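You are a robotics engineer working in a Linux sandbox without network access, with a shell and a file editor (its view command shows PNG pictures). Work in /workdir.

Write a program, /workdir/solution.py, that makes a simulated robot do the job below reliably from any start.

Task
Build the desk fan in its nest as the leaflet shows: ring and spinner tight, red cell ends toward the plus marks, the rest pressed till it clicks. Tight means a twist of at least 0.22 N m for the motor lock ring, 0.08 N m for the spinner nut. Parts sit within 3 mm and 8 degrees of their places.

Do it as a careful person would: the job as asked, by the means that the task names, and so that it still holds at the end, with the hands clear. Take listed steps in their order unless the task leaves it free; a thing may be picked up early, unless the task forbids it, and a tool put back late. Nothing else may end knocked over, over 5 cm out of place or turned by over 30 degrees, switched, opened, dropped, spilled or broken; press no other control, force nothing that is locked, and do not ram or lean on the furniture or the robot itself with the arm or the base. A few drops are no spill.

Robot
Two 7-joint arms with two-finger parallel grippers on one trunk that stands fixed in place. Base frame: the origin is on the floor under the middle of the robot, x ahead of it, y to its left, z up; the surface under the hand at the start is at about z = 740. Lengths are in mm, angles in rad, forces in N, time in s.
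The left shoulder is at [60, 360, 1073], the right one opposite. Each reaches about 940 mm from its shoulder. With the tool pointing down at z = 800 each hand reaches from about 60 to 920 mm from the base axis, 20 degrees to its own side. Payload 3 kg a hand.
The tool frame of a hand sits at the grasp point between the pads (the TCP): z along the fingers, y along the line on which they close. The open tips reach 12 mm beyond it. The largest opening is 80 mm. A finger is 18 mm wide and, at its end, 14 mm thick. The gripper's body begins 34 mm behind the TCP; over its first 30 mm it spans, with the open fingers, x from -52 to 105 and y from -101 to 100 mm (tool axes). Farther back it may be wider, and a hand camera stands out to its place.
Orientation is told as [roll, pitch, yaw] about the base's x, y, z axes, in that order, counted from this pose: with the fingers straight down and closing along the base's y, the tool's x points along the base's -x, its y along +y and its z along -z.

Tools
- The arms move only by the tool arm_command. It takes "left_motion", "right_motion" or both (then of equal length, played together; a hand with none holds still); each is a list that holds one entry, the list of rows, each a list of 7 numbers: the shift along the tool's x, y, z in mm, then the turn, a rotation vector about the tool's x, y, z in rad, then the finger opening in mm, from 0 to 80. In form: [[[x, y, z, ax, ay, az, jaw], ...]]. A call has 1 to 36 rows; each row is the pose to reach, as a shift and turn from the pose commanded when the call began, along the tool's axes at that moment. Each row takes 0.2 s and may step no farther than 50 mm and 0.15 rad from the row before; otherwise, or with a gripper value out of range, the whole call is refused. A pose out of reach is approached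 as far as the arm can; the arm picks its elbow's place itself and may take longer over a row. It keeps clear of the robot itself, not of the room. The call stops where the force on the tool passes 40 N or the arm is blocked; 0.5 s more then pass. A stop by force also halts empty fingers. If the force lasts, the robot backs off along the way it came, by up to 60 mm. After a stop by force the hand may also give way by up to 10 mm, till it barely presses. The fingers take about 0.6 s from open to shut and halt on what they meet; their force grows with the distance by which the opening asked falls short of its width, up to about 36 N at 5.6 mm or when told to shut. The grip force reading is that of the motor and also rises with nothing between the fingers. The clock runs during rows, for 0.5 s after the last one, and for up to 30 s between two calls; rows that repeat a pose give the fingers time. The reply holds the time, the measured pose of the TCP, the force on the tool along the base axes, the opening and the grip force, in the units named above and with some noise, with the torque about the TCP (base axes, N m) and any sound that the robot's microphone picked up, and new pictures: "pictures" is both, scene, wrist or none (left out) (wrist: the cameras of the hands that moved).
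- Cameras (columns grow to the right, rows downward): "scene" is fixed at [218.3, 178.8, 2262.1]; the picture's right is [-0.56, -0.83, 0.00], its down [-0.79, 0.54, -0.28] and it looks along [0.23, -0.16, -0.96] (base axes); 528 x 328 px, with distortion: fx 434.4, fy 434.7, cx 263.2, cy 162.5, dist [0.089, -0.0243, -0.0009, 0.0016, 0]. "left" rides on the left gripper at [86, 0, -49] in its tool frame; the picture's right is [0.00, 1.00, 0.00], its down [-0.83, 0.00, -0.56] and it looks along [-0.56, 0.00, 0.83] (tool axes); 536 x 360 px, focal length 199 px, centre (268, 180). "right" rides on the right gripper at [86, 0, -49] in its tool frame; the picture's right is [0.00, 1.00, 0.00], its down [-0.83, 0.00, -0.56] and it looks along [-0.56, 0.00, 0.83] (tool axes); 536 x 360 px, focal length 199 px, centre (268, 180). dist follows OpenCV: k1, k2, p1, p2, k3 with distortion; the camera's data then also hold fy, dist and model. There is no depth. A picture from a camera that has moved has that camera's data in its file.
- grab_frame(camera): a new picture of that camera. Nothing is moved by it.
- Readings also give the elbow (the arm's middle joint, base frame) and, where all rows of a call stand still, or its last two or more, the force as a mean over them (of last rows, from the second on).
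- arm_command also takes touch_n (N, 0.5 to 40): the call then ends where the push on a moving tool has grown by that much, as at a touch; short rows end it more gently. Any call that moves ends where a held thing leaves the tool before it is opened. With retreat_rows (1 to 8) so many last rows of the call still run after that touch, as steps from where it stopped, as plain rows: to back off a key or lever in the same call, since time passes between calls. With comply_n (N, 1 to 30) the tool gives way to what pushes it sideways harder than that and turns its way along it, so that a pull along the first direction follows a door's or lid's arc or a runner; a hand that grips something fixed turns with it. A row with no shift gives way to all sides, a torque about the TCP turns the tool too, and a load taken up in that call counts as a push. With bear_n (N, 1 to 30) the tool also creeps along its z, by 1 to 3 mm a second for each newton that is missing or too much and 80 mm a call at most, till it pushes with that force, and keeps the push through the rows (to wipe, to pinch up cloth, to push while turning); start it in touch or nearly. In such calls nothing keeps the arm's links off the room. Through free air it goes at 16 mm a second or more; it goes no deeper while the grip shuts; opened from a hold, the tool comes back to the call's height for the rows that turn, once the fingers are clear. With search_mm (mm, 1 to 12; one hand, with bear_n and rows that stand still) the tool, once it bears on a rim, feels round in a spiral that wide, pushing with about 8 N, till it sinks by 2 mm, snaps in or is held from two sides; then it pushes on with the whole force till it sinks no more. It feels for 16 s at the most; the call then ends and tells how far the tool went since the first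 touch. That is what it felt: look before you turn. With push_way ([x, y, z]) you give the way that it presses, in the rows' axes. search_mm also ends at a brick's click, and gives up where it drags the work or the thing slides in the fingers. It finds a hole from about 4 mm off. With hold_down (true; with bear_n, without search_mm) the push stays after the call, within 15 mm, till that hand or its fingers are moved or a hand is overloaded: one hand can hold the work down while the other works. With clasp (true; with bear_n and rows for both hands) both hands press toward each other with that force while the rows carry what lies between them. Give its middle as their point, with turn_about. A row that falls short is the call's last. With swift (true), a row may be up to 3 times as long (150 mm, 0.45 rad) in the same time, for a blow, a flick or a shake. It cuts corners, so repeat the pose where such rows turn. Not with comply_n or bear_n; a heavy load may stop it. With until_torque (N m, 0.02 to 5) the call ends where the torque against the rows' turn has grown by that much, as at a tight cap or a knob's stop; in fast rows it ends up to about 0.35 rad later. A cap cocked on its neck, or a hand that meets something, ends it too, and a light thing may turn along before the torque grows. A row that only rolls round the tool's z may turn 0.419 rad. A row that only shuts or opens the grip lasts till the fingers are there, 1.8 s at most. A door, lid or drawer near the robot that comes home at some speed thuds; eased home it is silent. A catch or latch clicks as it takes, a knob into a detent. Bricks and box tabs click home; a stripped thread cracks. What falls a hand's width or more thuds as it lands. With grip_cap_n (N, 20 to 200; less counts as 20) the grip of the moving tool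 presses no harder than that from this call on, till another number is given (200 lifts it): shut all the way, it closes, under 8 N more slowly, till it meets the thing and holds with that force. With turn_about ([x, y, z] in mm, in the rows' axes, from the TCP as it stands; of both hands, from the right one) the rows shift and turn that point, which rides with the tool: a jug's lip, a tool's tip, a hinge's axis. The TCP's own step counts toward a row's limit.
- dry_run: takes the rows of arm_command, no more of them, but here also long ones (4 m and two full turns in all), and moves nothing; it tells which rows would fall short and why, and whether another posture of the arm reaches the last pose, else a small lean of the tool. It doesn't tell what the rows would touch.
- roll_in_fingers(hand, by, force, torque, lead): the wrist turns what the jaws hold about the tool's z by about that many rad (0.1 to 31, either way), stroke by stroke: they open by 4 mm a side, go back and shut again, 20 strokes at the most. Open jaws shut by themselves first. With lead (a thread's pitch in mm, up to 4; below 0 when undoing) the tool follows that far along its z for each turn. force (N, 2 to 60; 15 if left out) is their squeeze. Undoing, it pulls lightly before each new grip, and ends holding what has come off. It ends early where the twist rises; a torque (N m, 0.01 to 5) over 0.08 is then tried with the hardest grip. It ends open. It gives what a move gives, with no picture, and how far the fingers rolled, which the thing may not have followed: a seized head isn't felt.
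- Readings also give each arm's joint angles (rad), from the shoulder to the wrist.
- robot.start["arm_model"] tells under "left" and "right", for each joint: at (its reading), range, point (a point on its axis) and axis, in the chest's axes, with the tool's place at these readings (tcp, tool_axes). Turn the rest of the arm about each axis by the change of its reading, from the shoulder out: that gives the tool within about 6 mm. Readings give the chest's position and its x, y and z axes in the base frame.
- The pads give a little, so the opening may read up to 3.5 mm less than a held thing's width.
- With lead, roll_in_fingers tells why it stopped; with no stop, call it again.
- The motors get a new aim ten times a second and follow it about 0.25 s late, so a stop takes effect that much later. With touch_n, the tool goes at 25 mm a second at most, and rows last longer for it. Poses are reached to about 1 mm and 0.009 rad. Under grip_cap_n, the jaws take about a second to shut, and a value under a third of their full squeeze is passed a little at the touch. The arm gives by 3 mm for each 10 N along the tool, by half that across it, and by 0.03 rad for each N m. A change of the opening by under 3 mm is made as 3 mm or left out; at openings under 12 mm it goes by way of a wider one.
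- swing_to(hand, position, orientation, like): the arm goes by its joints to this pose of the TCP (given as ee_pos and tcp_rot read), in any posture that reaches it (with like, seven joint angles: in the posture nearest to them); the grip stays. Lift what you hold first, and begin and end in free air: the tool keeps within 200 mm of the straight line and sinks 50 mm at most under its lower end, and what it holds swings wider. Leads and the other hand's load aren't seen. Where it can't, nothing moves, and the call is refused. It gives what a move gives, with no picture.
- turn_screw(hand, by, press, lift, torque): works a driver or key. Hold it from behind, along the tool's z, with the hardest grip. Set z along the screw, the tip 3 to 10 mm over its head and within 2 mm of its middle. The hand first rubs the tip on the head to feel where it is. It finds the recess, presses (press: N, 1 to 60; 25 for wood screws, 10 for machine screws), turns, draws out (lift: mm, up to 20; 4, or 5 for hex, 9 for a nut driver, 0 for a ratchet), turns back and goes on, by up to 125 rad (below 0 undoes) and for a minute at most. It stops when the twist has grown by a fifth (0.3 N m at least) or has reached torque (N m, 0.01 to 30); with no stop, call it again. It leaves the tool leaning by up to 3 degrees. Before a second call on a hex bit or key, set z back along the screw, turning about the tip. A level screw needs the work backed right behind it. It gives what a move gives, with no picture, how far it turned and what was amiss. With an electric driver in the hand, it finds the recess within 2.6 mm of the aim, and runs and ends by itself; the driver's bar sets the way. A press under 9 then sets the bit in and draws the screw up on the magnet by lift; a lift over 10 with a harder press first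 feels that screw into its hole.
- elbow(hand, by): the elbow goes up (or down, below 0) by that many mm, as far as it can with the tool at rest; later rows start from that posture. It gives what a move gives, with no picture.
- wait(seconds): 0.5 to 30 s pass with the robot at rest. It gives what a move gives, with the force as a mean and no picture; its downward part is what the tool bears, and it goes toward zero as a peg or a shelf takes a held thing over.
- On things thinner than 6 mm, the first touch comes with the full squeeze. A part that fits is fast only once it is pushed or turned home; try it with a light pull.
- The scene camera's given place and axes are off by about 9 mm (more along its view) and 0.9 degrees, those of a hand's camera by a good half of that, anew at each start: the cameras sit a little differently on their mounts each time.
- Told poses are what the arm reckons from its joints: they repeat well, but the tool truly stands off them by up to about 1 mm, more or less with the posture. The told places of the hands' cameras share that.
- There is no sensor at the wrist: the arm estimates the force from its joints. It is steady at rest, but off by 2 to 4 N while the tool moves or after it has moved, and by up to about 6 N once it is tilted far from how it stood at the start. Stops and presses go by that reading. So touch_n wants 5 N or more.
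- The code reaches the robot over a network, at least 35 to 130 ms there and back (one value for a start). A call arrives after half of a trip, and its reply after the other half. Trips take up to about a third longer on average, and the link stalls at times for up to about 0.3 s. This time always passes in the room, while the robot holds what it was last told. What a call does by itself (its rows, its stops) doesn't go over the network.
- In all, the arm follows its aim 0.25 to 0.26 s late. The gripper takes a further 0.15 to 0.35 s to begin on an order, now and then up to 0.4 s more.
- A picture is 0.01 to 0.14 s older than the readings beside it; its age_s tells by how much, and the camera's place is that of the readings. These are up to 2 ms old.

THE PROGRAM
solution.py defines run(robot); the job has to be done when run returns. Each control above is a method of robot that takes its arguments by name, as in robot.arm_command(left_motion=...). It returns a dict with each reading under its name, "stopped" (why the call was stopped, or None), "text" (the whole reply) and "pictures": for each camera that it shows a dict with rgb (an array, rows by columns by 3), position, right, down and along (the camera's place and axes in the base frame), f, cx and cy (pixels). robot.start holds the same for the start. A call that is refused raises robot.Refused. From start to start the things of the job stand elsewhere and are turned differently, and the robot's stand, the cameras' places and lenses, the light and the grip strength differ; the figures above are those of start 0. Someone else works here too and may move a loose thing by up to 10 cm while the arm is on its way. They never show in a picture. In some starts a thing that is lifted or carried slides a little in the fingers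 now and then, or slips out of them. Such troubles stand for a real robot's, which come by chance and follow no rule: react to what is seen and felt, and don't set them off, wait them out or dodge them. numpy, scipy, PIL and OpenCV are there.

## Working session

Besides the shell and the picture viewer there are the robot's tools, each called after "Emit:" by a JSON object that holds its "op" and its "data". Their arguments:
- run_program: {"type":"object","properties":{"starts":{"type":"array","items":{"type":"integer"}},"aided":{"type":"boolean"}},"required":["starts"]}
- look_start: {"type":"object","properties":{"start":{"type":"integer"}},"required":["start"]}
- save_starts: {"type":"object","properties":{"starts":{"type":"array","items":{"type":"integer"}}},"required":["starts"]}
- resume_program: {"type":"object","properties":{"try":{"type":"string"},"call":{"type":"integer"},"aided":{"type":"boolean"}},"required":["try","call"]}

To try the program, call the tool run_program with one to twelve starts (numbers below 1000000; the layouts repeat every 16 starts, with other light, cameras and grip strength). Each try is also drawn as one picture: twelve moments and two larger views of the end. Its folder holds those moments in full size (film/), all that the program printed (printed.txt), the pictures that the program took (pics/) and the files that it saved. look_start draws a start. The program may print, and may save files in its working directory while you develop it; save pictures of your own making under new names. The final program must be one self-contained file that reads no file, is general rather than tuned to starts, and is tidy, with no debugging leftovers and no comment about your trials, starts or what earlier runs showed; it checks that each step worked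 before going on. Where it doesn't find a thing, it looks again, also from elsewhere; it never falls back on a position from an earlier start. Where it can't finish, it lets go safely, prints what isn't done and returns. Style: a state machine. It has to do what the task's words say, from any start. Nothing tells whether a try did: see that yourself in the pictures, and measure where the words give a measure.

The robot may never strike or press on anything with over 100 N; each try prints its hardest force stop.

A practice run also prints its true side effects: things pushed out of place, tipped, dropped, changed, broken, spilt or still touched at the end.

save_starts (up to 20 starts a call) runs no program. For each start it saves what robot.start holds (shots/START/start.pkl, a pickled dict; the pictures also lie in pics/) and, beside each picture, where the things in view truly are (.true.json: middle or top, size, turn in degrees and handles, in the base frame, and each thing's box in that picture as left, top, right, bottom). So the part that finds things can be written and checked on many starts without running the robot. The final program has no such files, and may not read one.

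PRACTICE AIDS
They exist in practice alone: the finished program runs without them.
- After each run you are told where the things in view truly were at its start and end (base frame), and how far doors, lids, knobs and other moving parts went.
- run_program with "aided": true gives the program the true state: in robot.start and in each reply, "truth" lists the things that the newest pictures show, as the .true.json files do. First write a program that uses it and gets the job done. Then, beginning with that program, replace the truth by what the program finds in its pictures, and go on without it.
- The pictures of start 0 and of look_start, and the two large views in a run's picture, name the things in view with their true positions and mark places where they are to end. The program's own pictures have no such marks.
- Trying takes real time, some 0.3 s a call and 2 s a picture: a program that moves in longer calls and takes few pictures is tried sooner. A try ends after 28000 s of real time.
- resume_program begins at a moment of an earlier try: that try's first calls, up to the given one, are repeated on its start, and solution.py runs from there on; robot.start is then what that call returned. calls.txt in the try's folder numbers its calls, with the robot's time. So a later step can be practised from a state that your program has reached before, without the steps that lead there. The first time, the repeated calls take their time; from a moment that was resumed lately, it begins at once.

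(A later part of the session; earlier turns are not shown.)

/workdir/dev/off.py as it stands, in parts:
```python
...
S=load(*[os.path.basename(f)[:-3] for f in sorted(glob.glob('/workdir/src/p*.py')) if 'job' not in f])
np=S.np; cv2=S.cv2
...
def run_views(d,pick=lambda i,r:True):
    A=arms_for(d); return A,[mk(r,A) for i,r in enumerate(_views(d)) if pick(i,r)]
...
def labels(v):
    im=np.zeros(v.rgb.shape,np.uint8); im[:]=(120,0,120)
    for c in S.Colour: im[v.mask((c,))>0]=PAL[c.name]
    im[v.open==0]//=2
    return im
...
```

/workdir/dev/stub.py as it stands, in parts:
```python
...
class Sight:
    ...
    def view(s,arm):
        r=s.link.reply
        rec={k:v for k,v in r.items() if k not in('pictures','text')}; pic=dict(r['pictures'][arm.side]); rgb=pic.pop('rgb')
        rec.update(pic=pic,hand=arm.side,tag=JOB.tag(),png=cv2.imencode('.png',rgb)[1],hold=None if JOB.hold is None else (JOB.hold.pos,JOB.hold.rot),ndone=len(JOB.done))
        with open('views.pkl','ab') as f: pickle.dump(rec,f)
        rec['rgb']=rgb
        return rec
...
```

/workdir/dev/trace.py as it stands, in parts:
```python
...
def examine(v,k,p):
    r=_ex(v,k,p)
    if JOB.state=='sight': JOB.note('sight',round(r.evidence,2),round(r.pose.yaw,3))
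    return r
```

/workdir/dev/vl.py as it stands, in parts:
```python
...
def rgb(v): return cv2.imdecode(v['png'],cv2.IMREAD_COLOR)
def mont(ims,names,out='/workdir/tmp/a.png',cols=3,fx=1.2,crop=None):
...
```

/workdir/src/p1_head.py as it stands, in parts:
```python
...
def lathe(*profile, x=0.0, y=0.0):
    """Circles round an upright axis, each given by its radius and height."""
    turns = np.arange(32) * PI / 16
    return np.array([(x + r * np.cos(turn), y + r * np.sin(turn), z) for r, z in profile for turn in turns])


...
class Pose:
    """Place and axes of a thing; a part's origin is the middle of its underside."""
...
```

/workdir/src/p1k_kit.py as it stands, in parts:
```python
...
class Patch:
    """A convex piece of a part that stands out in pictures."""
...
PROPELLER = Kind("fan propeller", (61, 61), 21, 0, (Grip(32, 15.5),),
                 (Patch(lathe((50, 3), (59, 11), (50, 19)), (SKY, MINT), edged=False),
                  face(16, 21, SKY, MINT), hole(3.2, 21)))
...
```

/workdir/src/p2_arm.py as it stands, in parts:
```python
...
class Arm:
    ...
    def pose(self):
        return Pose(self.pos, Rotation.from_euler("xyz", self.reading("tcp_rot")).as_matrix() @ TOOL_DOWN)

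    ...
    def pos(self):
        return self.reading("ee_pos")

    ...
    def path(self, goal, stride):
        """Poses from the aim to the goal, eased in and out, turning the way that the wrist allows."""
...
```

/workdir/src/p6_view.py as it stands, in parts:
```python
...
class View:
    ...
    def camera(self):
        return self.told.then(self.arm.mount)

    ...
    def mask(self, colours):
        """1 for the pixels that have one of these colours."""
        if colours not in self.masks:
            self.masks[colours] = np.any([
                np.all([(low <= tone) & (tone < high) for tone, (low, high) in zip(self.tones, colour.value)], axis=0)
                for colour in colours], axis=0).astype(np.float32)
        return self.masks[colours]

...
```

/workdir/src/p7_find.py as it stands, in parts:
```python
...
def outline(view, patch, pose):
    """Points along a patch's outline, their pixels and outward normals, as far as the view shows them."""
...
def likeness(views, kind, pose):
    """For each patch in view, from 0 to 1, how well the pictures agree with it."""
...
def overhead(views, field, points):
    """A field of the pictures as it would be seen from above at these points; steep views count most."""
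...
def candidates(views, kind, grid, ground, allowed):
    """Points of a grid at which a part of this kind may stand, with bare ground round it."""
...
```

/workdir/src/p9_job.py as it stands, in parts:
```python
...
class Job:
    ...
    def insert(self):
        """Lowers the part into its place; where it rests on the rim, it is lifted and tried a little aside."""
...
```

Emit:
{"op": "run_program", "data": {"starts": [212,214,222], "aided": true}}

```text
start 212: the program ran to its end; ended at 1420 s after 588 calls; force stops 0; side effects: none; picture: runs/042_start212/film.png
truly, at the start (base frame, mm): fan motor middle [465.0, -244.0, 769.0], turned 104.0 degrees; fan propeller middle [655.0, -250.0, 750.0], turned -90.0 degrees; front guard middle [566.0, 212.0, 763.0], turned -82.0 degrees; speed board middle [778.0, -325.0, 756.0], turned 37.0 degrees; motor lock ring middle [592.0, -461.0, 750.0], turned -83.0 degrees; spinner nut middle [378.0, -336.0, 747.0], turned 53.0 degrees; centre cap middle [439.0, 225.0, 745.0], turned -46.0 degrees; retaining cap middle [350.0, 38.0, 746.0], turned 111.0 degrees; retaining cap middle [389.0, -167.0, 746.0], turned -139.0 degrees; retaining cap middle [357.0, 92.0, 746.0], turned 72.0 degrees; retaining cap middle [685.0, 326.0, 746.0], turned 17.0 degrees; battery cell middle [746.0, -164.0, 749.0], turned -97.0 degrees; battery cell middle [426.0, -464.0, 749.0], turned -115.0 degrees; foot cover middle [505.0, 411.0, 750.0], turned 155.0 degrees; speed knob middle [352.0, 149.0, 748.0], turned 42.0 degrees; desk fan cell holder middle [515.0, -365.0, 745.0], turned -90.0 degrees
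truly, at the end (base frame, mm): fan propeller middle [587.0, -24.0, 788.0], turned -75.0 degrees; front guard middle [586.0, -21.0, 809.0], turned -90.0 degrees; speed board middle [461.0, -20.0, 771.0], turned 89.0 degrees; motor lock ring middle [585.0, -20.0, 766.0], turned -56.0 degrees; centre cap middle [586.0, -21.0, 832.0], turned -61.0 degrees; retaining cap middle [524.0, 41.0, 797.0], turned 125.0 degrees; retaining cap middle [647.0, -82.0, 797.0], turned -123.0 degrees; retaining cap middle [524.0, -82.0, 797.0], turned 72.0 degrees; foot cover middle [461.0, -20.0, 766.0], turned 90.0 degrees; speed knob middle [461.0, -20.0, 784.0], turned 27.0 degrees; desk fan cell holder middle [515.0, -365.0, 745.0], turned -90.0 degrees
fan propeller: it is nowhere to be seen
fan propeller: it is nowhere to be seen
fan propeller: it is nowhere to be seen
fan propeller: it is nowhere to be seen
The fan is built.
clock 1420.1 calls 588

start 214: the program ran to its end; ended at 1039 s after 430 calls; force stops 0; side effects: none; picture: runs/042_start214/film.png
truly, at the start (base frame, mm): fan motor middle [426.0, -73.0, 769.0], turned 150.0 degrees; fan propeller middle [619.0, -106.0, 750.0], turned -137.0 degrees; front guard middle [544.0, 352.0, 763.0], turned -85.0 degrees; speed board middle [367.0, -146.0, 756.0], turned -132.0 degrees; motor lock ring middle [567.0, -316.0, 750.0], turned 135.0 degrees; spinner nut middle [311.0, -141.0, 747.0], turned -85.0 degrees; centre cap middle [321.0, 345.0, 745.0], turned -113.0 degrees; retaining cap middle [342.0, -7.0, 746.0], turned -40.0 degrees; retaining cap middle [396.0, 390.0, 746.0], turned 142.0 degrees; retaining cap middle [659.0, 303.0, 746.0], turned 166.0 degrees; retaining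 cap middle [339.0, 297.0, 746.0], turned -56.0 degrees; battery cell middle [485.0, -109.0, 749.0], turned -77.0 degrees; battery cell middle [378.0, -359.0, 749.0], turned 25.0 degrees; foot cover middle [460.0, 527.0, 750.0], turned -169.0 degrees; speed knob middle [417.0, 290.0, 748.0], turned 58.0 degrees; desk fan body middle [498.0, 130.0, 773.0], turned -90.0 degrees
truly, at the end (base frame, mm): fan propeller middle [534.0, 126.0, 788.0], turned -122.0 degrees; front guard middle [535.0, 129.0, 809.0], turned -90.0 degrees; speed board middle [411.0, 130.0, 771.0], turned -90.0 degrees; motor lock ring middle [535.0, 129.0, 766.0], turned 164.0 degrees; centre cap middle [535.0, 129.0, 832.0], turned -147.0 degrees; retaining cap middle [596.0, 67.0, 797.0], turned 7.0 degrees; retaining cap middle [473.0, 68.0, 797.0], turned 7.0 degrees; retaining cap middle [597.0, 190.0, 797.0], turned 151.0 degrees; retaining cap middle [474.0, 191.0, 797.0], turned -72.0 degrees; foot cover middle [411.0, 130.0, 766.0], turned 90.0 degrees; speed knob middle [411.0, 130.0, 784.0], turned 72.0 degrees
The fan is built.
clock 1038.9 calls 430

start 222: the program ran to its end; ended at 1044 s after 438 calls; force stops 0; side effects: none; picture: runs/042_start222/film.png
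truly, at the start (base frame, mm): fan motor middle [724.0, -381.0, 769.0], turned 32.0 degrees; fan propeller middle [847.0, -213.0, 750.0], turned 84.0 degrees; front guard middle [731.0, 274.0, 763.0], turned -179.0 degrees; speed board middle [521.0, -292.0, 756.0], turned -118.0 degrees; motor lock ring middle [453.0, -64.0, 750.0], turned 118.0 degrees; spinner nut middle [595.0, -123.0, 747.0], turned 159.0 degrees; centre cap middle [553.0, 203.0, 745.0], turned 62.0 degrees; retaining cap middle [836.0, 5.0, 746.0], turned -174.0 degrees; retaining cap middle [547.0, 263.0, 746.0], turned 37.0 degrees; retaining cap middle [490.0, 2.0, 746.0], turned -17.0 degrees; retaining cap middle [459.0, 111.0, 746.0], turned 40.0 degrees; battery cell middle [511.0, -149.0, 749.0], turned -44.0 degrees; battery cell middle [801.0, -341.0, 749.0], turned -62.0 degrees; foot cover middle [596.0, 451.0, 750.0], turned -40.0 degrees; speed knob middle [492.0, 234.0, 748.0], turned -118.0 degrees; desk fan cell holder middle [615.0, -315.0, 745.0], turned -90.0 degrees
truly, at the end (base frame, mm): fan propeller middle [683.0, 31.0, 788.0], turned 133.0 degrees; front guard middle [686.0, 29.0, 809.0], turned 180.0 degrees; motor lock ring middle [686.0, 30.0, 766.0], turned 95.0 degrees; spinner nut middle [686.0, 30.0, 806.0], turned 174.0 degrees; centre cap middle [686.0, 29.0, 832.0], turned 48.0 degrees; retaining cap middle [624.0, -32.0, 797.0], turned 7.0 degrees; retaining cap middle [747.0, -32.0, 797.0], turned -32.0 degrees; foot cover middle [562.0, 30.0, 766.0], turned -90.0 degrees; speed knob middle [562.0, 29.0, 784.0], turned -133.0 degrees; desk fan cell holder middle [615.0, -315.0, 745.0], turned -90.0 degrees
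The fan is built.
clock 1044.2 calls 438
```

```bash
cd /workdir; cp tmp/clean_041.py solution.py; grep -E "^#" runs/042_start212/trace.txt | cut -c1-420 | head -40; cat src/p7_find.py src/p8_table.py
```

```text
# cal left [584.66 -19.   740.  ] 0.001 [-3.4 -5.  10.6]
# cal right [586.09 -18.77 740.  ] 0.001 [-2.6  6.  10.6]
# survey [(' guard', 0, 566, 213, 5.43), (' cover', 0, 505, 412, 1.5), ('k ring', 0, 592, -459, 1.49), (' motor', 0, 466, -242, 1.28), ('y cell', 0, 746, -163, 1.06), ('y cell', 0, 426, -463, 0.92), ('ng cap', 0, 357, 93, 0.74), ('ng cap', 0, 390, -165, 0.73), ('er nut', 0, 379, -334, 0.71), ('ng cap', 0, 685, 327, 0.67), ('ng cap', 0, 350, 39, 0.65), ('holder', 0, 516, -364, 0.65), ('d knob', 0, 352, 150, 0.62), ('r
# plan 0 right final [ 467. -243.  769.] 28 44.0 yaw 0.26 pitch 0.00 -> [586. -19. 749.] yaw 0.00 cost 0.4 cpu 0.0
# fan right [586.19 -19.21] 0.0004 goal [586.19 -19.21]
# press at [586.2 -19.2 819. ] yaw 0.00 pitch 0.00
# plan 0 right final [ 592. -459.  758.] 52.5 68.5 yaw 0.52 pitch 0.00 -> [586. -19. 756.] yaw 1.31 cost 3.7 cpu 0.1
# fan right [586.5 -18.6] -0.0006 goal [586.5 -18.6]
# press at [586.5 -18.6 788. ] yaw 1.28 pitch 0.00
# SETBACK choose it is nowhere to be seen
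# survey [(' guard', 0, 566, 212, 5.17), (' cover', 0, 504, 411, 1.5), ('y cell', 0, 746, -163, 1.02), ('y cell', 0, 426, -462, 0.79), ('ng cap', 0, 357, 92, 0.74), ('ng cap', 0, 350, 39, 0.74), ('ng cap', 0, 390, -165, 0.74), ('er nut', 0, 379, -334, 0.73), ('d knob', 0, 352, 149, 0.72), ('ng cap', 0, 685, 326, 0.65), ('holder', 0, 515, -363, 0.63), ('re cap', 0, 438, 225, 0.5)] cpu 9.6
# SETBACK choose it is nowhere to be seen
# survey [(' guard', 0, 566, 213, 4.96), (' cover', 0, 505, 412, 1.5), ('y cell', 0, 426, -463, 0.93), ('y cell', 0, 746, -163, 0.9), ('er nut', 0, 379, -334, 0.73), ('ng cap', 0, 390, -165, 0.73), ('ng cap', 0, 350, 39, 0.73), ('ng cap', 0, 357, 94, 0.72), ('holder', 0, 516, -364, 0.69), ('d knob', 0, 352, 150, 0.68), ('ng cap', 0, 685, 327, 0.67), ('re cap', 0, 438, 226, 0.59), ('re cap', 0, 610, -256, 0.29), (' bo
# SETBACK choose it is nowhere to be seen
# survey [(' guard', 0, 566, 213, 5.39), (' cover', 0, 505, 412, 1.5), ('y cell', 0, 746, -163, 0.78), ('y cell', 0, 427, -462, 0.75), ('ng cap', 0, 389, -165, 0.73), ('ng cap', 0, 357, 94, 0.72), ('er nut', 0, 379, -334, 0.71), ('ng cap', 0, 685, 327, 0.68), ('d knob', 0, 352, 150, 0.67), ('holder', 0, 516, -363, 0.64), ('re cap', 0, 438, 226, 0.61), (' board', 0, 776, -322, 0.56), ('ng cap', 0, 350, 38, 0.41)] cpu 
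# SETBACK choose it is nowhere to be seen
# survey [(' guard', 0, 566, 213, 5.39), (' cover', 0, 505, 412, 1.5), ('peller', 0, 654, -246, 0.97), ('y cell', 0, 747, -163, 1.22), ('er nut', 0, 379, -334, 0.74), ('ng cap', 0, 357, 93, 0.73), ('ng cap', 0, 390, -165, 0.72), ('d knob', 0, 351, 149, 0.71), ('ng cap', 0, 350, 38, 0.7), ('y cell', 0, 426, -463, 0.68), ('ng cap', 0, 685, 327, 0.66), ('holder', 0, 515, -364, 0.65), ('re cap', 0, 439, 226, 0.5), ('ng c
# plan 0 right final [ 655. -246.  768.] 32 48.0 yaw 1.05 pitch 0.00 -> [587. -19. 778.] yaw 1.31 cost 0.0 cpu 0.1
# fan right [585.74 -18.93] 0.0046 goal [585.74 -18.93]
# press at [585.7 -18.9 811. ] yaw 1.31 pitch 0.00
# plan 0 left final [ 379. -334.  756.] 26 42.0 yaw -1.83 pitch 0.00 -> [584. -19. 799.] yaw -1.30 cost 0.5 cpu 0.1
# fan left [585.57 -18.52] 0.002 goal [585.57 -18.52]
# press at [585.6 -18.5 825. ] yaw -1.37 pitch 0.00
# plan 0 left final [566. 213. 784.] 42 58.0 yaw -1.16 pitch 0.00 -> [586. -19. 786.] yaw -1.31 cost 0.1 cpu 0.1
# fan left [584.65 -18.72] 0.0067 goal [584.65 -18.72]
# press at [584.7 -18.7 844. ] yaw -1.31 pitch 0.00
# sight 3.86 0.011
# plan 0 left final [686. 327. 755.] 16 32.0 yaw -1.83 pitch 0.00 -> [646.  43. 790.] yaw -2.35 cost 0.7 cpu 0.3
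# fan left [584.79 -18.89] 0.0051 goal [645.98  42.92]
# plan 0 left final [ 390. -165.  755.] 16 32.0 yaw -1.05 pitch 0.00 -> [647. -80. 790.] yaw -0.78 cost 0.6 cpu 0.4
# fan left [584.32 -18.76] -0.0006 goal [645.78 -80.3 ]
# plan 0 left final [350.  39. 755.] 16 32.0 yaw -1.05 pitch 0.00 -> [523.  43. 790.] yaw -0.79 cost 0.6 cpu 0.4
# fan left [585.37 -19.25] 0.0014 goal [523.78  42.16]
# plan 0 left final [358.  93. 755.] 16 32.0 yaw -2.36 pitch 0.00 -> [524. -81. 790.] yaw -2.35 cost 0.6 cpu 0.4
# fan left [585.37 -19.62] -0.0 goal [523.87 -81.12]
# plan 0 left final [439. 227. 754.] 30 46.0 yaw -1.05 pitch 0.00 -> [585. -20. 827.] yaw -1.31 cost 0.0 cpu 0.4
# fan left [585.05 -19.84] -0.0023 goal [585.05 -19.84]
# plan 0 right RELAY [ 748. -164.  757.] 65 80.0 yaw -0.13 pitch 0.00 -> [ 650. -260.  740.] yaw -0.13 cost 3.1 cpu 0.8
# plan 0 right final [ 650. -260.  758.] 18 34.0 yaw 1.44 pitch 0.00 -> [464. -78. 750.] yaw 1.57 cost 1.6 cpu 0.0
# fan right [586.19 -19.89] -0.0031 goal [463.26 -78.5 ]
# ---------------------------------------------------------------------------------------------
# Finding parts
# ---------------------------------------------------------------------------------------------

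def in_front(view, corners, near=30.0):
    """The corners of a convex shape, cut off where it comes too near the camera's plane."""
    depths = view.camera.local(corners)[:, 2] - near
    far = depths >= 0
    share = (depths[far, None] / (depths[far, None] - depths[~far]))[..., None]
    cuts = corners[far, None] * (1 - share) + corners[~far] * share
    return np.vstack([corners[far], cuts.reshape(-1, 3)])


def outline(view, patch, pose):
    """Points along a patch's outline, their pixels and outward normals, as far as the view shows them."""
    corners = pose.point(patch.corners)
    sight = view.camera.pos - corners.mean(axis=0)
    turned_away = patch.facing is not None and pose.rot @ patch.facing @ sight < 0.3 * np.linalg.norm(sight)
    corners = in_front(view, corners)
    if turned_away or len(corners) < 3:
        return np.zeros((0, 3)), np.zeros((0, 2)), np.zeros((0, 2))
    pixels = view.project(corners)
    hull = cv2.convexHull(pixels.astype(np.float32), returnPoints=False).ravel()
    hull = np.r_[hull, hull[0]]
    sides = np.diff(pixels[hull], axis=0)
    lengths = np.linalg.norm(sides, axis=1) + 1e-9
    ends = np.r_[0, np.cumsum(lengths)]
    count = int(np.clip(ends[-1] / 2.5, 10, 160))
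    stops = (np.arange(count) + 0.5) * ends[-1] / count
    side = np.searchsorted(ends, stops) - 1
    share = ((stops - ends[side]) / lengths[side])[:, None]
    points = corners[hull[side]] * (1 - share) + corners[hull[side + 1]] * share
    normals = sides[side, ::-1] * [1, -1] / lengths[side, None]
    pixels = view.project(points)
    shown = view.shows(pixels + 2 * normals) & view.shows(pixels - 2 * normals)
    return points[shown], pixels[shown], normals[shown]


def likeness(views, kind, pose):
    """For each patch in view, from 0 to 1, how well the pictures agree with it."""
    scores = []
    for patch in kind.looks:
        edges, fills = [], []
        for view in views:
            _, pixels, normals = outline(view, patch, pose)
            if len(pixels):
                field = view.field(patch)
                middle = view.project(pose.point(patch.corners.mean(axis=0)))
                size = np.linalg.norm(pixels - middle, axis=1, keepdims=True)
                inside = sample(field, pixels - np.minimum(0.6 * size, 2.0) * normals)
                outside = sample(field, pixels + np.clip(0.13 * size, 2.5, 4.0) * normals)
                edges += list(np.clip(inside - outside, 0, 1) if patch.edged else np.ones(len(pixels)))
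                within = np.vstack([middle + share * (pixels - middle) for share in (0.45, 0.75)])
                fills += list(sample(field, within)[view.shows(within)])
        if len(edges) >= 6:
            scores.append(np.mean(edges) * (np.mean(fills) if patch.filled and fills else 1))
        else:
            scores.append(np.nan)
    return np.array(scores)


def edge_offsets(view, patch, pixels, normals, within):
    """How far along each normal the patch's edge is seen, and whether it is."""
    steps = np.arange(-within - 2.0, within + 2.1, 0.5)
    rays = pixels[:, None] + steps[:, None] * normals[:, None]
    shades, field = sample(view.rgb, rays), sample(view.field(patch), rays)
    slope = np.linalg.norm(shades[:, 5:-3] - shades[:, 3:-5], axis=2)
    inside, outside = field[:, :-8], field[:, 8:]
    agrees = np.clip(inside - (0.4 if patch.colours and within < 5 else 1) * outside, 0, 1) * view.shows(rays[:, 4:-4])
    best = np.argmax(np.sqrt(slope) * agrees * np.exp(-(steps[4:-4] / within) ** 2 / 2), axis=1)
    offsets = np.array([summit(row, index) for row, index in zip(slope, best)]) / 2 - within
    return offsets, agrees[np.arange(len(best)), best] > 0.5


def align(views, kind, pose, ways=np.eye(3)[:2], axes=UP[None]):
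    """The pose, shifted along `ways` and turned about `axes`, that lays the outlines on the edges seen."""
    for within in (7, 4, 2.5, 2.5):
        rates, offsets = [], []
        for view, patch in product(views, [patch for patch in kind.looks if patch.edged]):
            points, pixels, normals = outline(view, patch, pose)
            if len(points):
                offset, seen = edge_offsets(view, patch, pixels, normals, within)
                motions = [*ways, *(np.cross(axis, points - pose.pos) / 50 for axis in axes)]
                rate = [((view.project(points + motion) - pixels) * normals).sum(axis=1) for motion in motions]
                rates += list(np.transpose(rate)[seen])
                offsets += list(offset[seen])
        if len(offsets) < 6:
            break
        rates, offsets, change = np.array(rates), np.array(offsets), np.zeros(len(ways) + len(axes))
        for scale in (within, within / 2, 0.7, 0.7):
            weighted = rates.T / (1 + ((offsets - rates @ change) / scale) ** 2)
            change = np.linalg.solve(weighted @ rates + 0.1 * np.eye(len(change)), weighted @ offsets)
        pose = pose.turned(change[len(ways):] @ axes / 50, pose.pos)
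        pose = Pose(pose.pos + change[:len(ways)] @ ways, pose.rot)
    return pose


def swung(view, kind, pose):
    """The pose of a long part that may have swung about the line between the pads, or None."""
    axes = view.tool.rot.T
    poses = [pose.turned(angle * axes[1], view.tool.pos) for angle in np.arange(-0.24, 0.24, 0.012)]
    pose = align([view], kind, max(poses, key=lambda pose: np.nansum(likeness([view], kind, pose))), axes, axes[1:])
    return pose if all(likeness([view], kind, pose) > 0.4) else None


def measure_by_part(views, fan, step):
    """The body's pose from a part that sits in it, or None; a cell has play along its length."""
    place = place_of(step, fan)
    pose = align(views, step.kind, place, place.rot.T[1:2] if step.kind is CELL else np.eye(3)[:2])
    return Pose(fan.pos + pose.pos - place.pos, fan.rot) if likeness(views, step.kind, pose)[0] > 0.4 else None


def overhead(views, field, points):
    """A field of the pictures as it would be seen from above at these points; steep views count most."""
    total, weight = np.zeros((2, *points.shape[:2]), np.float32)
    for view in views:
        pixels = view.project(points)
        sight = view.camera.pos - points
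        steep = (sight[..., 2] ** 2 / (sight ** 2).sum(axis=2)) ** 3 * view.shows(pixels)
        total += steep * sample(field(view), pixels)
        weight += steep
    return total / (weight + 1e-4)


def stencil(corners):
    """Two filters: the mean inside this outline, and the mean in a band round it."""
    size = int(np.linalg.norm(corners[:, :2], axis=1).max() / CELL_SIZE) + 6
    blob = np.zeros((2 * size + 1, 2 * size + 1), np.uint8)
    cv2.fillConvexPoly(blob, cv2.convexHull(np.rint(corners[:, 1::-1] / CELL_SIZE + size).astype(np.int32)), 1)
    gap = ndimage.distance_transform_edt(blob == 0)
    band = (gap > 1.5) & (gap < 4)
    return np.float32(blob / blob.sum()), np.float32(band / band.sum())


def candidates(views, kind, grid, ground, allowed):
    """Points of a grid at which a part of this kind may stand, with bare ground round it."""
    key = kind.looks[0]
    flat = overhead(views, lambda view: view.field(key), grid + key.corners[:, 2].mean() * UP)
    answers = []
    for yaw in np.arange(16) * PI / 16 if abs(kind.half[0] - kind.half[1]) > 5 else [0]:
        blob, band = stencil(key.corners @ spin(yaw).T)
        answers.append(cv2.filter2D(flat, -1, blob - band) * np.minimum(2 * cv2.filter2D(ground, -1, band), 1))
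    answer = blur(np.max(answers, axis=0), 0.8)
    peaks = (answer == ndimage.maximum_filter(answer, 9)) & (answer > 0.2) & allowed
    return grid[peaks][np.argsort(-answer[peaks])[:10]]


def examine(views, kind, point):
    """The part of this kind that best fits the pictures near a point."""
    poses = [Pose(point, spin(yaw)) for yaw in np.arange(0, kind.symmetry or 0.01, min(PI / 18, 4 / kind.radius))]
    pose = max(poses, key=lambda pose: np.nansum(likeness(views, kind, pose)))
    pose = align(views, kind, pose, axes=UP[None] * (kind.symmetry > 0))
    scores = likeness(views, kind, pose)
    key = scores[0] * np.nanprod([score for patch, score in zip(kind.looks[1:], scores[1:]) if not patch.edged])
    # Any shaded side looks half like the hole of a lying part, so only a clear one counts.
    details = [score ** 3 / 2 if kind.fallen == 1 and not patch.colours else score - 0.25
               for patch, score in zip(kind.looks[1:], scores[1:]) if patch.edged]
    return Part(kind, pose, float(key - (0.4 if kind.fallen else 0.25) + np.nansum(details)) if key > 0.35 else 0.0)


def best_match(views, kinds, near):
    """The part that close pictures show about this point, or None."""
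    starts = near + np.array([(0, 0, 0), (5, 0, 0), (-5, 0, 0), (0, 5, 0), (0, -5, 0)])
    part = max((examine(views, kind, start) for kind in kinds for start in starts), key=lambda part: part.evidence)
    return part if part.evidence > 0.1 else None


def find_parts(views, kinds, grid, allowed=True):
    """The parts that the pictures show on a grid; of two that would overlap, the likelier counts."""
    def nearest(kind, point):
        showing = [view for view in views if len(outline(view, kind.looks[0], Pose(point, np.eye(3)))[0]) >= 6]
        return sorted(showing, key=lambda view: np.linalg.norm(view.camera.pos - point))[:3]

    ground = overhead(views, lambda view: view.mask((GREEN,)), grid)
    guesses = [examine(nearest(kind, point), kind, point)
               for kind in kinds for point in candidates(views, kind, grid, ground, allowed)]
    parts = []
    for guess in sorted(guesses, key=lambda part: -part.evidence):
        overlaps = any(part.covers(guess.pose.pos, 5) or guess.covers(part.pose.pos, 5) for part in parts)
        if guess.evidence > 0.25 and not overlaps:
            parts.append(guess)
    return parts


# ---------------------------------------------------------------------------------------------
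# The table
# ---------------------------------------------------------------------------------------------

FLAT_THING, CARTON, LEAFLET, LEAFLET_SLOPE = 14.0, 118.0, 270.0, 1.45


def bare_cells(views):
    """The map's cells in which some picture shows the table's own top."""
    bare = np.zeros(MAP_SHAPE, bool)
    for view in views:
        pixels = view.project(GRID)
        bare |= (sample(view.mask((GREEN,)), pixels) > 0.5) & view.shows(pixels)
    return bare


def table_top(bare):
    """The rectangle round the largest bare stretch."""
    labels, count = ndimage.label(ndimage.binary_opening(bare, iterations=3))
    if not count:
        raise Setback("the table is not to be seen")
    largest = np.argwhere(labels == 1 + np.bincount(labels.ravel())[1:].argmax())
    corners = cv2.boxPoints(cv2.minAreaRect(largest[:, ::-1].astype(np.int32)))
    return cv2.fillConvexPoly(np.zeros(MAP_SHAPE, np.uint8), corners.astype(np.int32), 1) > 0


def large_things(views, unknown):
    """The height of each cell under the things at the table's back: a brown carton and the leaning leaflet."""
    labels, _ = ndimage.label(ndimage.binary_opening(unknown, iterations=7))
    large = (labels > 0) & (np.bincount(labels.ravel())[labels] * CELL_SIZE ** 2 > 12000)
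    large = ndimage.maximum_filter(ndimage.binary_dilation(large, iterations=7, mask=unknown), 5)
    brown = blur(overhead(views, lambda view: view.mask((GOLD, ORANGE)), GRID) * large, 8) > 0.15
    ramp = np.minimum(5 + LEAFLET_SLOPE * CELL_SIZE * np.cumsum(large, axis=0), LEAFLET)
    return large * np.where(brown, CARTON, ramp)


def map_table(views, fan, done, kinds):
    """The loose parts, the clutter, and how far each cell lies inside the table's edge."""
    def clear_of(parts, margin):
        gaps = Terrain(Clutter(), fan, done, parts).gaps(GRID[::2, ::2].reshape(-1, 3)).min(axis=1)
        return (gaps > margin).reshape(GRID[::2, ::2].shape[:2]).repeat(2, axis=0).repeat(2, axis=1)

    bare = bare_cells(views)
    top = table_top(bare)
    inner = ndimage.binary_erosion(top, iterations=3)
    parts = find_parts(views, [kind for kind in kinds if kind.radius > 55], GRID, inner & clear_of([], 2))
    heights = large_things(views, inner & ~bare & clear_of(parts, 15))
    parts += find_parts(views, [kind for kind in kinds if kind.radius <= 55], GRID,
                        inner & clear_of(parts, 2) & (heights == 0))
    flat = ndimage.binary_opening(inner & ~bare & clear_of(parts, 12), iterations=4)
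    return parts, Clutter(np.maximum(heights, FLAT_THING * flat)), ndimage.distance_transform_edt(top) * CELL_SIZE
```

```bash
cd /workdir && grep -E "motor" runs/042_start212/trace.txt | grep -vE "^#|survey|calib|locate|ring" | cut -c1-260 | tail -32; sed -n 60,84p runs/041_start212/calls.txt | tr '\n' ';'; cat dev/off.py dev/vl.py; diff <(grep -A3 '^PROPELLER' tmp/clean_034.py) <(grep -A3 '^PROPELLER' tmp/clean_041.py)
```

```text
58 choose:fan_motor l t=131.4 n=7  p=[401.3, 560.4, 1050.0] r=[-0.002, 0.002, -0.004] F=[0.3, -1.1, 0.2] Tz=0.08 w=80.0 q3=-0.438 
59 measure:fan_motor r t=135.0 n=15  p=[481.8, -19.0, 889.4] r=[-0.002, 0.002, 0.002] F=[-1.0, -2.3, 0.7] Tz=-0.04 w=80.0 q3=0.382 
60 measure:fan_motor r t=136.0 n=2 {'pictures': 'wrist'} p=[482.1, -19.2, 860.1] r=[0.0, 0.0, 0.002] F=[-2.5, -0.3, 2.7] Tz=0.17 w=80.0 q3=0.358 
61 approach:fan_motor r t=137.0 n=1  p=[481.8, -18.4, 890.0] r=[0.0, 0.0, 0.002] F=[-0.2, -1.2, 1.3] Tz=-0.03 w=80.0 q3=0.382 
62 approach:fan_motor r t=139.0 n=7  p=[525.2, -227.5, 890.0] r=[0.0, 0.002, 0.255] F=[-2.0, -1.8, 1.8] Tz=-0.04 w=80.0 q3=0.286 
63 approach:fan_motor r t=140.2 n=3 {'pictures': 'wrist'} p=[524.7, -226.8, 839.2] r=[-0.002, 0.003, 0.255] F=[-0.7, -1.1, 1.8] Tz=-0.05 w=80.0 q3=0.251 
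64 approach:fan_motor r t=141.5 n=3 {'pictures': 'wrist'} p=[466.4, -243.0, 830.0] r=[-0.002, -0.004, 0.263] F=[-2.2, -0.7, 1.8] Tz=0.0 w=80.0 q3=0.26 
65 pick:fan_motor r t=143.1 n=1  p=[465.3, -243.7, 816.5] r=[-0.002, -0.003, 0.248] F=[-0.7, -0.9, 1.3] Tz=0.12 w=43.9 q3=0.236 
66 pick:fan_motor r t=145.9 n=11 {'touch_n': 12} p=[465.3, -243.5, 773.8] r=[-0.002, -0.003, 0.248] F=[-0.8, -1.1, 2.3] Tz=-0.02 w=43.9 q3=0.168 
67 pick:fan_motor r t=146.7 n=1 {'touch_n': 12} p=[465.5, -243.2, 769.2] r=[-0.002, -0.003, 0.248] F=[-1.6, -0.8, 1.5] Tz=0.04 w=43.9 q3=0.157 
68 pick:fan_motor r t=148.3 n=3  p=[465.5, -243.4, 769.2] r=[0.002, 0.003, 0.248] F=[-1.7, -1.3, 1.7] Tz=-0.01 w=27.3 q3=0.169 
69 carry:fan_motor r t=150.1 n=6  p=[465.0, -243.9, 839.9] r=[0.002, 0.003, 0.246] F=[-1.2, -0.8, -1.0] Tz=-0.07 w=27.3 q3=0.33 H=61.7 
70 carry:fan_motor r t=152.8 n=10  p=[586.9, -19.1, 840.1] r=[0.0, 0.004, 0.0] F=[-1.0, -2.1, 1.1] Tz=-0.03 w=27.3 q3=0.269 H=61.9 
71 insert:fan_motor r t=154.4 n=5  p=[586.8, -19.1, 808.7] r=[0.002, 0.004, 0.0] F=[-1.1, -0.2, 0.4] Tz=0.0 w=27.3 q3=0.248 H=30.5 
72 insert:fan_motor r t=156.2 n=6 {'touch_n': 9} p=[586.2, -19.0, 795.1] r=[0.0, 0.004, 0.0] F=[-2.6, -0.9, 1.6] Tz=0.09 w=27.3 q3=0.239 H=16.9 
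73 insert:fan_motor r t=158.0 n=9 {'touch_n': 7} p=[586.6, -19.3, 789.7] r=[0.0, 0.004, 0.0] F=[-1.5, -0.8, 2.4] Tz=0.1 w=27.3 q3=0.236 H=11.5 stopped in row 6 (right hand): the force on the tool changed by as much as was asked; the commanded pose now lies on 
74 insert:fan_motor r t=159.8 n=6 {'bear_n': 8} p=[586.5, -19.3, 789.5] r=[0.002, 0.002, 0.0] F=[-4.2, -2.6, 8.8] Tz=0.1 w=27.3 q3=0.234 H=11.3 
75 insert:fan_motor r t=162.1 n=8 {'bear_n': 12.0} p=[586.2, -18.8, 781.6] r=[0.0, 0.005, 0.0] F=[-2.9, -3.6, 0.5] Tz=0.05 w=27.3 q3=0.23 H=3.4 
76 insert:fan_motor r t=163.5 n=3  p=[586.2, -18.7, 782.4] r=[0.004, 0.004, 0.0] F=[-1.4, -1.4, 1.4] Tz=0.17 w=35.2 q3=0.232 
77 insert:fan_motor r t=165.5 n=7  p=[586.3, -18.8, 833.1] r=[0.004, 0.004, 0.002] F=[-0.5, -1.7, 1.1] Tz=0.04 w=35.2 q3=0.26 
78 press:fan_motor r t=166.9 n=1  p=[586.5, -19.2, 841.1] r=[0.0, -0.003, 0.0] F=[-1.6, -1.3, -0.4] Tz=-0.17 w=0.0 q3=0.258 
79 press:fan_motor r t=168.1 n=2 {'touch_n': 9} p=[586.4, -19.2, 828.0] r=[0.0, -0.003, 0.0] F=[-1.3, -1.2, 1.4] Tz=-0.09 w=0.0 q3=0.251 
80 press:fan_motor r t=170.7 n=10 {'bear_n': 8} p=[586.7, -19.4, 819.1] r=[0.002, -0.007, 0.002] F=[-1.2, -1.3, 8.1] Tz=0.09 w=0.0 q3=0.244 
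81 press:fan_motor r t=172.3 n=5  p=[586.1, -19.5, 847.0] r=[0.0, -0.005, 0.002] F=[-0.6, -1.4, 1.0] Tz=0.06 w=0.0 q3=0.258 
60 135.7 s arm_command;61 137.7 s arm_command;62 138.9 s arm_command;63 140.2 s arm_command;64 141.8 s arm_command;65 144.6 s arm_command;66 145.6 s arm_command;67 147.2 s arm_command;68 149.1 s arm_command;69 151.7 s arm_command;70 153.3 s arm_command;71 155.2 s arm_command;72 156.9 s arm_command;73 158.7 s arm_command;74 161.0 s arm_command;75 163.4 s arm_command;76 165.4 s arm_command;77 166.8 s arm_command;78 167.9 s arm_command;79 170.5 s arm_command;80 172.1 s arm_command;81 173.5 s arm_command;82 174.6 s arm_command;83 178.2 s arm_command;84 179.0 s swing_to;"""offline harness"""
import sys,glob,os,pickle,time; sys.path.insert(0,'/workdir/dev')
from vl import views as _views, rgb as _rgb, mont
import types
def load(*files):
    m=types.ModuleType('S'); sys.modules['S']=m
    exec(compile(''.join(open('/workdir/src/'+f+'.py').read() for f in files),'S','exec'),m.__dict__); return m
S=load(*[os.path.basename(f)[:-3] for f in sorted(glob.glob('/workdir/src/p*.py')) if 'job' not in f])
np=S.np; cv2=S.cv2
class FakeLink: pass
def arms_for(d):
    l=FakeLink(); l.reply=pickle.load(open('/workdir/shots/0/start.pkl','rb'))
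    A={h:S.Arm(l,h) for h in('left','right')}
    f=f'/workdir/runs/{d}/cal.pkl'; cal=pickle.load(open(f,'rb')) if os.path.exists(f) else {}
    for h,a in A.items(): a.mount=S.Pose(*cal[h]) if h in cal else S.Pose(np.zeros(3),np.eye(3))
    for h,a in A.items(): a.white=cal.get('white'+h,np.ones(3,np.float32))
    return A
def mk(rec,A):
    a=A[rec['hand']]; a.link.reply=dict(rec,pictures={rec['hand']:dict(rec['pic'],rgb=_rgb(rec))})
    v=S.View(a); v.tag=rec['tag']; v.truth=rec.get('truth',[]); v.rec=rec; return v
def run_views(d,pick=lambda i,r:True):
    A=arms_for(d); return A,[mk(r,A) for i,r in enumerate(_views(d)) if pick(i,r)]
RUNS=[os.path.basename(os.path.dirname(f)) for f in sorted(glob.glob('/workdir/runs/*/views.pkl'))]

PAL=dict(SOOT=(40,40,40),WHITE=(255,255,230),MINT=(180,255,200),BLACK=(0,0,0),GREEN=(0,90,0),TEAL=(0,255,230),SKY=(130,190,255),BLUE=(0,0,255),PINK=(255,140,200),RED=(255,0,0),ORANGE=(255,140,0),GOLD=(255,255,0),DARK=(70,70,70),PALE=(255,255,255))
def labels(v):
    im=np.zeros(v.rgb.shape,np.uint8); im[:]=(120,0,120)
    for c in S.Colour: im[v.mask((c,))>0]=PAL[c.name]
    im[v.open==0]//=2
    return im
def true_pose(t):
    R=S.spin(np.radians(t['yaw'])); z=t['foot_top_z'][0]
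    return S.Pose(np.array([t['centre'][0],t['centre'][1],740. if abs(z-740)<1.5 else z])-(R@[3.5,0.3,0] if 'propeller' in t['name'] else 0),R)
KIND={k.name:k for k in S.KINDS if not k.fallen}
def overlay(v,kind,pose,half=None,size=330):
    p=pose.point([0,0,kind.tall/2]); c=v.project(p); half=half or max(max(kind.half)*1.35,kind.tall*0.6)+3
    s=half*199/max(v.camera.local(p)[2],30); k=size/2/s
    im=cv2.warpAffine(v.rgb.astype(np.uint8),np.array([[1/k,0,c[0]-s],[0,1/k,c[1]-s]]),(size,size),flags=cv2.INTER_CUBIC|cv2.WARP_INVERSE_MAP)
    im=(255*(im/255.)**0.75).astype(np.uint8)
    for patch in kind.looks:
        _,px,n=S.outline(v,patch,pose)
        for q in px: cv2.circle(im,tuple(np.rint((q-c+s)*k*8).astype(int)),8,(255,255,0) if patch.colours else (255,0,0),-1,cv2.LINE_AA,3)
    return im

_ARMS={}
def close_pairs(name=None):
    for d,n,t,r0,r1 in pickle.load(open('/workdir/tmp/close.pkl','rb')):
        if name and n!=name: continue
        A=_ARMS.setdefault(d,None) or arms_for(d); _ARMS[d]=A
        yield d,n,true_pose(t),[mk(r0,A),mk(r1,A)]
import pickle,cv2,numpy as np
def views(d):
    out=[]
    with open(f'/workdir/runs/{d}/views.pkl','rb') as f:
        while True:
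            try: r=pickle.load(f)
            except EOFError: break
            out.append(r)
    return out
def rgb(v): return cv2.imdecode(v['png'],cv2.IMREAD_COLOR)
def mont(ims,names,out='/workdir/tmp/a.png',cols=3,fx=1.2,crop=None):
    L=[]
    for im,n in zip(ims,names):
        im=np.ascontiguousarray(im[...,::-1])
        if crop: im=im[crop[1]:crop[3],crop[0]:crop[2]]
        im=cv2.resize(im,None,fx=fx,fy=fx,interpolation=cv2.INTER_CUBIC); cv2.putText(im,str(n),(5,16),0,0.5,(0,255,255),1); L.append(im)
    while len(L)%cols: L.append(np.zeros_like(L[0]))
    cv2.imwrite(out,np.vstack([np.hstack(L[i:i+cols]) for i in range(0,len(L),cols)]))
2c2
<                  (Patch(lathe((59, 11)), (SKY, MINT), edged=False),
---
>                  (Patch(lathe((50, 3), (59, 11), (50, 19)), (SKY, MINT), edged=False),
```

```bash
cd /workdir && cat > tmp/t_pp.py <<'EOF'
import sys; sys.path.insert(0,'/workdir/dev')
from off import *
np.set_printoptions(suppress=True,precision=2)
d='042_start212'
A,V=run_views(d,lambda i,r:r['tag'].startswith('survey'))
print(len(V))
ims=[];names=[]
thin=S.replace(S.PROPELLER,looks=(S.Patch(S.lathe((59,11)),(S.SKY,S.MINT),edged=False),*S.PROPELLER.looks[1:]))
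for g in range(0,len(V),8):
    views=V[g:g+8]
    ground=S.overhead(views,lambda v:v.mask((S.GREEN,)),S.GRID)
    def nearest(kind, point):
        showing = [view for view in views if len(S.outline(view, kind.looks[0], S.Pose(point, np.eye(3)))[0]) >= 6]
        return sorted(showing, key=lambda view: np.linalg.norm(view.camera.pos - point))[:3]
    for nm,k in (('thick',S.PROPELLER),('thin',thin)):
        c=S.candidates(views,k,S.GRID,ground,True)
        out=[]
        for p in c[:2]:
            e=S.examine(nearest(k,p),k,p); out.append((p[:2],e.pose.pos[:2],round(e.evidence,2),S.likeness(nearest(k,p),k,e.pose)))
        print(g,nm,out)
    if g==0:
        for v in nearest(S.PROPELLER,np.array([654,-247,740.])):
            ims+= [v.rgb.astype(np.uint8)]; names.append(v.rec['hand'])
        for v in nearest(S.PROPELLER,np.array([654,-247,740.])):
            ims+= [labels(v)]; names.append('')
mont(ims,names,fx=0.9)
print({h:a.white for h,a in A.items()})
EOF
python3 tmp/t_pp.py; sed -n 1,110p src/p6_view.py
```

```text
40
0 thick [(array([ 652.5, -247.5]), array([ 654.9 , -246.41]), 0.0, array([0.42, 0.64, 1.  ])), (array([307.5, 347.5]), array([316.59, 348.58]), 0.18, array([0.49, 0.71, 0.33]))]
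0 thin [(array([ 652.5, -247.5]), array([ 654.9 , -246.41]), 0.0, array([0.42, 0.64, 1.  ])), (array([307.5, 347.5]), array([316.59, 348.58]), 0.18, array([0.49, 0.71, 0.33]))]
8 thick [(array([ 650., -245.]), array([ 654.64, -246.56]), 0.0, array([0.41, 0.65, 1.  ])), (array([295. , 512.5]), array([295. , 512.5]), 0.0, array([0.49, 0.53, 0.05]))]
8 thin [(array([ 650., -245.]), array([ 654.64, -246.56]), 0.0, array([0.41, 0.65, 1.  ])), (array([295. , 512.5]), array([295. , 512.5]), 0.0, array([0.49, 0.53, 0.05]))]
16 thick [(array([ 652.5, -247.5]), array([ 655.  , -246.23]), 0.0, array([0.52, 0.66, 1.  ])), (array([315., 300.]), array([317.22, 302.12]), 0.0, array([0.5 , 0.68, 0.25]))]
16 thin [(array([ 652.5, -247.5]), array([ 655.  , -246.23]), 0.0, array([0.52, 0.66, 1.  ])), (array([315., 300.]), array([317.22, 302.12]), 0.0, array([0.5 , 0.68, 0.25]))]
24 thick [(array([ 652.5, -247.5]), array([ 654.61, -246.12]), 0.0, array([0.38, 0.78, 0.99]))]
24 thin [(array([ 652.5, -247.5]), array([ 654.61, -246.12]), 0.0, array([0.38, 0.78, 0.99]))]
32 thick [(array([ 652.5, -247.5]), array([ 654.68, -246.22]), 0.97, array([0.48, 0.97, 1.  ])), (array([285., 470.]), array([285., 470.]), 0.0, array([0.63, 0.51, 0.09]))]
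32 thin [(array([ 652.5, -247.5]), array([ 654.68, -246.22]), 0.96, array([0.48, 0.97, 1.  ])), (array([285., 470.]), array([285., 470.]), 0.0, array([0.64, 0.51, 0.09]))]
{'left': array([1.  , 1.  , 1.08], dtype=float32), 'right': array([0.94, 1.  , 1.07], dtype=float32)}
# ---------------------------------------------------------------------------------------------
# Pictures
# ---------------------------------------------------------------------------------------------

def sample(image, pixels):
    """The image's values at these pixels; beyond its border they repeat."""
    flat = np.asarray(pixels, np.float32).reshape(-1, pixels.shape[-2], 2)
    values = cv2.remap(image, flat, None, cv2.INTER_LINEAR, borderMode=cv2.BORDER_REPLICATE)
    return values.reshape(pixels.shape[:-1] + image.shape[2:])


def blur(image, sigma):
    return cv2.GaussianBlur(image, (0, 0), sigma)


def summit(values, index):
    """Where, to a fraction of a step, a row of values peaks beside this index."""
    if not 0 < index < len(values) - 1:
        return float(index)
    before, top, after = values[index - 1:index + 2]
    return index + float(np.clip(0.5 * (before - after) / min(before - 2 * top + after, -1e-9), -0.5, 0.5))


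class View:
    """A picture from a hand's camera."""

    def __init__(self, arm):
        picture = arm.link.reply["pictures"][arm.side]
        self.arm, self.tool, self.opening = arm, arm.pose, arm.opening
        self.rgb = picture["rgb"].astype(np.float32)
        self.focal, self.centre = picture["f"], np.array([picture["cx"], picture["cy"]])
        axes = np.column_stack([picture[name] for name in ("right", "down", "along")])
        self.told = Pose(np.array(picture["position"], float), Rotation.from_matrix(axes).as_matrix())
        self.open = self.unmasked()
        self.masks = {}

    @property
    def camera(self):
        return self.told.then(self.arm.mount)

    def project(self, points, camera=None):
        local = (camera or self.camera).local(points)
        return self.centre + self.focal * local[..., :2] / np.maximum(local[..., 2:], 1)

    def cast(self, pixels, z):
        """The points at this height that the pixels show."""
        camera = self.camera
        rays = np.insert((np.asarray(pixels) - self.centre) / self.focal, 2, 1, axis=-1) @ camera.rot.T
        return camera.pos + rays * (z - camera.pos[2]) / np.minimum(rays[..., 2:], -1e-3)

    def unmasked(self):
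        """The pixels that the hand's own fingers leave free."""
        mask = np.zeros(self.rgb.shape[:2], np.uint8)
        mask[2:-10, 2:-2] = 1
        for piece, side in product(FINGER_PIECES, (1, -1)):
            corners = self.project(self.tool.point((piece + [0, self.opening / 2, 0]) * [1, side, 1]))
            cv2.fillConvexPoly(mask, cv2.convexHull(np.clip(corners, -2000, 2000).astype(np.int32)), 0)
        return mask

    def shows(self, pixels):
        column, row = np.moveaxis(np.rint(np.clip(pixels, 0, np.array(self.open.shape[::-1]) - 1)).astype(int), -1, 0)
        return self.open[row, column] > 0

    @cached_property
    def tones(self):
        """Each pixel in the terms of Colour."""
        smooth = blur(self.rgb, 0.7) / self.arm.white
        logs = np.log(smooth + 4)
        red, blue = logs[..., 0] - logs[..., 1], logs[..., 2] - logs[..., 1]
        table = smooth[(red < -0.35) & (blue < -0.14) & (self.open > 0), 1]
        return red, blue, smooth.max(axis=2) / (np.median(table) if len(table) > 500 else 85)

    def mask(self, colours):
        """1 for the pixels that have one of these colours."""
        if colours not in self.masks:
            self.masks[colours] = np.any([
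                np.all([(low <= tone) & (tone < high) for tone, (low, high) in zip(self.tones, colour.value)], axis=0)
                for colour in colours], axis=0).astype(np.float32)
        return self.masks[colours]

    def field(self, patch):
        """An image that is higher by about 1 inside the patch than outside."""
        return self.mask(patch.colours) if patch.colours else 4 * self.channels["dark"]

    @cached_property
    def channels(self):
        """Redness, yellowness and darkness, for finding the fan's marks."""
        red, green, blue = np.log(np.moveaxis(self.rgb, -1, 0) + 12)
        return {"red": red - green, "yellow": (red + green) / 2 - blue, "dark": -(red + green) / 2}


FINGER_PIECES = (np.vstack([lattice((-10, 10), (0, 16), 13), lattice((-10, 10), (0, 19), -12)]),
                 np.vstack([lattice((-11, 11), (7, 19), -8), lattice((-13, 13), (12, 31), -24),
                            lattice((-14, 14), (10, 31), -40)]))


# ---------------------------------------------------------------------------------------------
# The fan's marks
# ---------------------------------------------------------------------------------------------

@dataclass(frozen=True)
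class Mark:
    """Paint or metal that lies flat in the fan's body."""
    point: tuple
    channel: str
    bars: tuple             # the half sizes of the rectangles that it is made of, and their offset in y

    def template(self, grain, reach=9):
        x, y = np.mgrid[-reach:reach + grain / 2:grain, -reach:reach + grain / 2:grain]
        cover = [np.clip((a - abs(x)) / grain + 0.5, 0, 1) * np.clip((b - abs(y - at)) / grain + 0.5, 0, 1)
```

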